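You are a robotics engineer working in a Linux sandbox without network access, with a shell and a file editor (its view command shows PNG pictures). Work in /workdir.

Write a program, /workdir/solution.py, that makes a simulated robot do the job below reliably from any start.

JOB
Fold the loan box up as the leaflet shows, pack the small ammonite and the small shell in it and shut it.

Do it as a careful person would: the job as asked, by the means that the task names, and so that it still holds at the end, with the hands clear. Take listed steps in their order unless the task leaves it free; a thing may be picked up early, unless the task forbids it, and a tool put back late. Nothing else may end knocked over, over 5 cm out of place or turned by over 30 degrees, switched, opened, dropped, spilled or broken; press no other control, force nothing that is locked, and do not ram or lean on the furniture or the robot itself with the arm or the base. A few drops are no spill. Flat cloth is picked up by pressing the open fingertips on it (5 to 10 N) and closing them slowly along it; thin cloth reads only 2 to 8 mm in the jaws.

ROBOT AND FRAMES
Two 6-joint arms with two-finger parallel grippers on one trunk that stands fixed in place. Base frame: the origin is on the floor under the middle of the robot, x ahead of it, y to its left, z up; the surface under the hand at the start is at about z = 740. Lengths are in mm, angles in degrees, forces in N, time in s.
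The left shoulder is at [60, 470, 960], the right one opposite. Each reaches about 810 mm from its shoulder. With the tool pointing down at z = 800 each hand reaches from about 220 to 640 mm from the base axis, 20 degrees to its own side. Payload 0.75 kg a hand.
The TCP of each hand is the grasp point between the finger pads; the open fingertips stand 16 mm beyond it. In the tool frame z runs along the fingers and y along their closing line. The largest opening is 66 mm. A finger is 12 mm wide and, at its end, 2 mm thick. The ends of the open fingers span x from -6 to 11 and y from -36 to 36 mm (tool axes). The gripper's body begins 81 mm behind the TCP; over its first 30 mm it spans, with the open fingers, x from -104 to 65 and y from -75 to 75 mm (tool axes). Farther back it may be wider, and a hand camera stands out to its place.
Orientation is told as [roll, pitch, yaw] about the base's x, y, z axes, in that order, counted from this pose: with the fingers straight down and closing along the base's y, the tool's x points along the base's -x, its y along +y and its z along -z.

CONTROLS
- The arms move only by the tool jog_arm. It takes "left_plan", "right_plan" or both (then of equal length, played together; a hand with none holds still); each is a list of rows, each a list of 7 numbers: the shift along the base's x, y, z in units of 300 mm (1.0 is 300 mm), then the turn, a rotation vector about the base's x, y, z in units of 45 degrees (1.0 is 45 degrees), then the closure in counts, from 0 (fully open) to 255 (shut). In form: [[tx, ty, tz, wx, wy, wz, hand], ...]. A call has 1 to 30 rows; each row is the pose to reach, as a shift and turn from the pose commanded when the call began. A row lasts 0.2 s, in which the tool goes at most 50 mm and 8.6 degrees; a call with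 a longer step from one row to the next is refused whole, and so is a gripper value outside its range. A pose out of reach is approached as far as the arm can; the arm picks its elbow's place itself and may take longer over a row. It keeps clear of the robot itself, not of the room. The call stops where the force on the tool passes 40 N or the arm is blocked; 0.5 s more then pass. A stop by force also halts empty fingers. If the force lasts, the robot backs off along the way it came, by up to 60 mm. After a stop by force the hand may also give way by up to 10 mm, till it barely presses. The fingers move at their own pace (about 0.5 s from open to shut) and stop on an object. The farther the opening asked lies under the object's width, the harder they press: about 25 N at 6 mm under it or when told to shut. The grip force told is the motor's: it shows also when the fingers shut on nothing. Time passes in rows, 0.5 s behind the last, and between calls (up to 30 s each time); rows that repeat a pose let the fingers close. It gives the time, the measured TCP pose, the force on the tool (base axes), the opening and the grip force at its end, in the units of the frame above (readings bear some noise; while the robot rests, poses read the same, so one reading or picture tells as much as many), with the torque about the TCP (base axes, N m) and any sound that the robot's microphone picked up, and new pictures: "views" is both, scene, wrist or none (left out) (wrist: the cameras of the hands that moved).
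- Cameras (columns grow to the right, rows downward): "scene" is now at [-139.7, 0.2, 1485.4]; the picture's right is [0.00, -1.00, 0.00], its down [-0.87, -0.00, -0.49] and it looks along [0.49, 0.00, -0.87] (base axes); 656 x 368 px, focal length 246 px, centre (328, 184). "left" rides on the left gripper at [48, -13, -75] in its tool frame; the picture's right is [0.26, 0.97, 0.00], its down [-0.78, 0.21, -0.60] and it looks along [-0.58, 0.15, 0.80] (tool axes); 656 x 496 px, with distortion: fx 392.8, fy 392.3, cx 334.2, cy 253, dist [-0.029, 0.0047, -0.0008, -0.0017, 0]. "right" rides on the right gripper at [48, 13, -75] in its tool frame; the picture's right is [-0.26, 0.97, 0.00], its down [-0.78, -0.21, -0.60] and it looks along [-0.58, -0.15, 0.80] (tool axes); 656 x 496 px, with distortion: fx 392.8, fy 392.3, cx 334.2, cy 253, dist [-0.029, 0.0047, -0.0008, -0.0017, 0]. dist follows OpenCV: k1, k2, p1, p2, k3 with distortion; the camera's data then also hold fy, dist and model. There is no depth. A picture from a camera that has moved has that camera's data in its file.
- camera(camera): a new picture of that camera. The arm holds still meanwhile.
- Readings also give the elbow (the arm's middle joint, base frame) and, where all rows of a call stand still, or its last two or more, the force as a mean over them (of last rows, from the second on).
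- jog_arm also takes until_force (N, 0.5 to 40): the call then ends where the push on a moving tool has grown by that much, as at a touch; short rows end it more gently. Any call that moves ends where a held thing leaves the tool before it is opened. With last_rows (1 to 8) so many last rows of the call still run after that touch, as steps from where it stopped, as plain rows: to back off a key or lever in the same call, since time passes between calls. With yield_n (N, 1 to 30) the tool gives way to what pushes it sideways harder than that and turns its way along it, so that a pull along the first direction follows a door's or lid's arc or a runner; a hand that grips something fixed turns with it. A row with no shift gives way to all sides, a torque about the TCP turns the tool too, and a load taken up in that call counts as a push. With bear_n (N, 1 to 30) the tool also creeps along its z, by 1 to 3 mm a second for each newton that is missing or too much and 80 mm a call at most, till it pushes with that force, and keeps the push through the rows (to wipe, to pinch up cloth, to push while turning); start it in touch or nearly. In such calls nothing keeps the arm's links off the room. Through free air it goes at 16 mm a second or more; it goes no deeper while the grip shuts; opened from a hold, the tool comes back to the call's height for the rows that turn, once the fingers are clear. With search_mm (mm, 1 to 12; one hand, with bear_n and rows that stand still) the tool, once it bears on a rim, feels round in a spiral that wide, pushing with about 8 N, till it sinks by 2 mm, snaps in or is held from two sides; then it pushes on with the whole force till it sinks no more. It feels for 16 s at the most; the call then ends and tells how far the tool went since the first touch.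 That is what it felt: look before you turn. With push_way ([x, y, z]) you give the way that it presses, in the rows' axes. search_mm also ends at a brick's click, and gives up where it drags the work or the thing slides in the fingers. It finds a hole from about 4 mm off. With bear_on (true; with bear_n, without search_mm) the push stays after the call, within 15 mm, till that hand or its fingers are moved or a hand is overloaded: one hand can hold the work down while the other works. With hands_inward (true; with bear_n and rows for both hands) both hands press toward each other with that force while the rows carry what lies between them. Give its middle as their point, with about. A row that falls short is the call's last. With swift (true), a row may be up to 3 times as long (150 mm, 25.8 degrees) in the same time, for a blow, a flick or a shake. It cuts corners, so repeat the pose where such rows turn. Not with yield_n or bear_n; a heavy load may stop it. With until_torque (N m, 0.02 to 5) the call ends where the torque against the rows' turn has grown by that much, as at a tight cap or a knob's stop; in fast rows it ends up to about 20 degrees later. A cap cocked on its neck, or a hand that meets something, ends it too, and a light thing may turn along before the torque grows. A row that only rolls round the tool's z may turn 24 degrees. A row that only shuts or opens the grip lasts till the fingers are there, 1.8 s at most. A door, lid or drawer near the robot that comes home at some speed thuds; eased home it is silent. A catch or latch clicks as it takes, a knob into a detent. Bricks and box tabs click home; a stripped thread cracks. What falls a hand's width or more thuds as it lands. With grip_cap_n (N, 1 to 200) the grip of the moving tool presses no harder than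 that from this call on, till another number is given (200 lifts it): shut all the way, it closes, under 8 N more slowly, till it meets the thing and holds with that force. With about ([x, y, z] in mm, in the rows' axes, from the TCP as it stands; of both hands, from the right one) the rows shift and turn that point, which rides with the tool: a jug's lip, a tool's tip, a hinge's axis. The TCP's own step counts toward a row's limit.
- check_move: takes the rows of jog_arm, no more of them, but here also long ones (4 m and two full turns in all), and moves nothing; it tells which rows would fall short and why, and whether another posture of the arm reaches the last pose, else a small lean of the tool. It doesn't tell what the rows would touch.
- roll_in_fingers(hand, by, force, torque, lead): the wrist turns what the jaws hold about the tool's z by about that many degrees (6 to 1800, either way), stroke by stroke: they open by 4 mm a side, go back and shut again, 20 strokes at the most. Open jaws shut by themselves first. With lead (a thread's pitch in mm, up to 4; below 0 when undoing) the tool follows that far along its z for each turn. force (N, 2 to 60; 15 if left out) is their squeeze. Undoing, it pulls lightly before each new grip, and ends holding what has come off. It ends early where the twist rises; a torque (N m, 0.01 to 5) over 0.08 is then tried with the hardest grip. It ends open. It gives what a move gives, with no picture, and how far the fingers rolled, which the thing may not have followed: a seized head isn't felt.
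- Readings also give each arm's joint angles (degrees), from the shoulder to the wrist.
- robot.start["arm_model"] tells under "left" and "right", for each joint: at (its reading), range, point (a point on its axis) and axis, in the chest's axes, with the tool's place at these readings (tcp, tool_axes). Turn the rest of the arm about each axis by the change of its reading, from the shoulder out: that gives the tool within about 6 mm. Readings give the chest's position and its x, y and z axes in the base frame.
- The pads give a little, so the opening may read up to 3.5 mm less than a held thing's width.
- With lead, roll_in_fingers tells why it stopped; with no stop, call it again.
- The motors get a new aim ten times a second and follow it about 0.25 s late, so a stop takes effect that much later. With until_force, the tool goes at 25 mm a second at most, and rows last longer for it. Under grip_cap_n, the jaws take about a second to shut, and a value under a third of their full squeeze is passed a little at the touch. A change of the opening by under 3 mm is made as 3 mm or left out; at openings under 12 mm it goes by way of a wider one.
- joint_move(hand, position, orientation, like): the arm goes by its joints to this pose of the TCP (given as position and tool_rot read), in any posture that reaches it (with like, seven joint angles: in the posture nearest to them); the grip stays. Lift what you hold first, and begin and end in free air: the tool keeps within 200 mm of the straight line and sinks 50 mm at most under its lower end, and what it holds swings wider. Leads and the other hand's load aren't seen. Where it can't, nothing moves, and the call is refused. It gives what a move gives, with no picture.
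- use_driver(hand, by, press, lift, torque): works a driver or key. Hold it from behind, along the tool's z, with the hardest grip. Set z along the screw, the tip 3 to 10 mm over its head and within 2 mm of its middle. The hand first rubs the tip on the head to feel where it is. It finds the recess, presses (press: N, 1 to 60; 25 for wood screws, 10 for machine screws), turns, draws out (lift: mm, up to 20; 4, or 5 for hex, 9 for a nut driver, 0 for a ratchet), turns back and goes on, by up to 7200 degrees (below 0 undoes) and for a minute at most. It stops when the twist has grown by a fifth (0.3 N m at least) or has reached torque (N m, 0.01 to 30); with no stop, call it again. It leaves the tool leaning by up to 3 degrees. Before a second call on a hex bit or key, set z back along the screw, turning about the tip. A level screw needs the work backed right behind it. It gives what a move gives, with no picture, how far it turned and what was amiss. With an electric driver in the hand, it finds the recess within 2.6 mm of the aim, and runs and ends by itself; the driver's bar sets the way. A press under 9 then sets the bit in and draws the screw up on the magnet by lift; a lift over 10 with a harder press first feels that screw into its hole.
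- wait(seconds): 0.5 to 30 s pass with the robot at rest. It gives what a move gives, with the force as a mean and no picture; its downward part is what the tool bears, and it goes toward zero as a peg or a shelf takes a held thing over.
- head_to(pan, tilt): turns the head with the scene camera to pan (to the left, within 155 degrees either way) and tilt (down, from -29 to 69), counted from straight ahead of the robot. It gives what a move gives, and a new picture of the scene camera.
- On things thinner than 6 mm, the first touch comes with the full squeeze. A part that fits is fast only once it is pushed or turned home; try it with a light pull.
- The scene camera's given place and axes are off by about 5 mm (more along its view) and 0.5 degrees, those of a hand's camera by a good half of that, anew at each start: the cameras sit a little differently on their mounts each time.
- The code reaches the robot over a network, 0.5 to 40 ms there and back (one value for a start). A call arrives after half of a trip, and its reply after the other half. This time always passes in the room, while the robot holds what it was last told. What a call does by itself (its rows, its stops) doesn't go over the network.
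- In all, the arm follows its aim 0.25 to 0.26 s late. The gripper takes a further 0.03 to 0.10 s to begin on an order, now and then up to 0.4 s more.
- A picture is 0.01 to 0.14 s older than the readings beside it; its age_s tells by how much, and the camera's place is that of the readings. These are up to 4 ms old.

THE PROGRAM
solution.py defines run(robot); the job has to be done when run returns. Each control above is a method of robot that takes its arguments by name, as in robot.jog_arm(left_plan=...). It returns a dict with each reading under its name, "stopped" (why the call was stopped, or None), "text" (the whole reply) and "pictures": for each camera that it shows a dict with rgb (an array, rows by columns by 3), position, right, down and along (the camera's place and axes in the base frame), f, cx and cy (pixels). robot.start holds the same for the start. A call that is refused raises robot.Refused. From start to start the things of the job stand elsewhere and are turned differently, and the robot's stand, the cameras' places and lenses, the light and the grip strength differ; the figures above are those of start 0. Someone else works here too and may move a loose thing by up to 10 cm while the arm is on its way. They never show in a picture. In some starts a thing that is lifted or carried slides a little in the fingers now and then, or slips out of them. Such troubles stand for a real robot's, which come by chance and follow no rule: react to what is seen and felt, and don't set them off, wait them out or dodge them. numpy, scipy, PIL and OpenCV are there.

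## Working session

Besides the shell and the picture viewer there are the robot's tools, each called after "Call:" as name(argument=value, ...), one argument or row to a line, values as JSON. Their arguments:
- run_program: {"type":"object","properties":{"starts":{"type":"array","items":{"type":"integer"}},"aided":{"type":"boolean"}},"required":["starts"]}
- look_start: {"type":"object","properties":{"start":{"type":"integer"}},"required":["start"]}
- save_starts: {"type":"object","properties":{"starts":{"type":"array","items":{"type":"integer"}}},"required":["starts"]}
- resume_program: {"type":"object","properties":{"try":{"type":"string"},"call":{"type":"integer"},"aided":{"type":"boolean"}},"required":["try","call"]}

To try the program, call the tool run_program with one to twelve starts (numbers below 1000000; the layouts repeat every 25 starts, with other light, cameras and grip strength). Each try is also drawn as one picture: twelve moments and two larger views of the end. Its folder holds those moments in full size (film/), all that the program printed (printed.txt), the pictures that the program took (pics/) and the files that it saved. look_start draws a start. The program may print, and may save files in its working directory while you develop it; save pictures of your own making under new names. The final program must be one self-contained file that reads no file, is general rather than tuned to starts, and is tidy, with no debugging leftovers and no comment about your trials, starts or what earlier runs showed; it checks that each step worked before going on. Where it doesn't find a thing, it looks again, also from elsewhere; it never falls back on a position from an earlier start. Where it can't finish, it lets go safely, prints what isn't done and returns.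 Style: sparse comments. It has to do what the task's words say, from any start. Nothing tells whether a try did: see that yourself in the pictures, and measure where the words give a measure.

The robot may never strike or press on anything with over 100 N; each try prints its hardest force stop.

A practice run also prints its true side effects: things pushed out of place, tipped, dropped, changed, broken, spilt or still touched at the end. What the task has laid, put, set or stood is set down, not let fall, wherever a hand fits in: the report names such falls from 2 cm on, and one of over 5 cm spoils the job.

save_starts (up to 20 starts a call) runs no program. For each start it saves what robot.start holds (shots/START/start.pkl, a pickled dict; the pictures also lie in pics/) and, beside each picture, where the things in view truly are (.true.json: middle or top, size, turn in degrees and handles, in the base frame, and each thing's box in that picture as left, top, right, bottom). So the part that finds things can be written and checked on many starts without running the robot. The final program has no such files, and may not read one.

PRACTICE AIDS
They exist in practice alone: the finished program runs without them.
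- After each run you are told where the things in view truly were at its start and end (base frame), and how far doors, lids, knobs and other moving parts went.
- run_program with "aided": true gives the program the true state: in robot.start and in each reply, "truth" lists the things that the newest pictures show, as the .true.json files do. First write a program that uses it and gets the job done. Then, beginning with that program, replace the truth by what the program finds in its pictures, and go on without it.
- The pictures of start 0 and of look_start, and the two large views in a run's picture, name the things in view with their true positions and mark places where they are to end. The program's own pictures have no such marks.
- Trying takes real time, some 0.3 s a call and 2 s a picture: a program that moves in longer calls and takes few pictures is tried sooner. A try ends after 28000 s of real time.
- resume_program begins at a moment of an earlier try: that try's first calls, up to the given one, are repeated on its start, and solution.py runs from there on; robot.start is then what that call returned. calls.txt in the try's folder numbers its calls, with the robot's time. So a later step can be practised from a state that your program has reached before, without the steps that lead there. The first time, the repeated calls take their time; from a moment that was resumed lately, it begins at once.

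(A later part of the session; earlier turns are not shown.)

View /workdir/m.png

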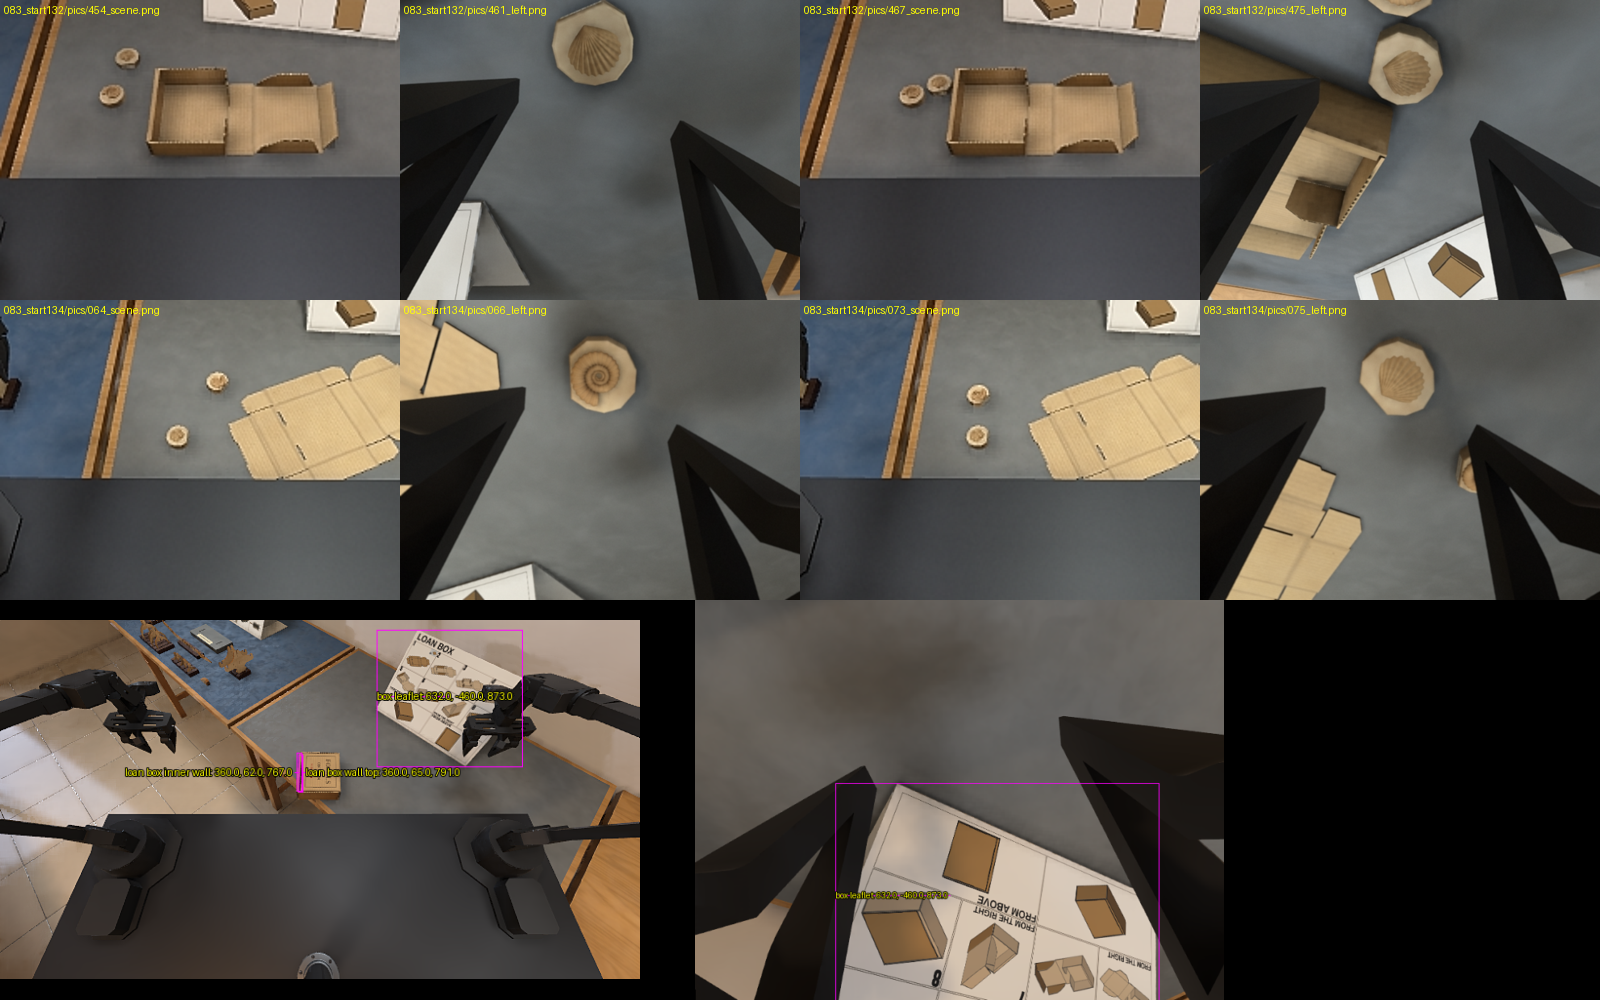

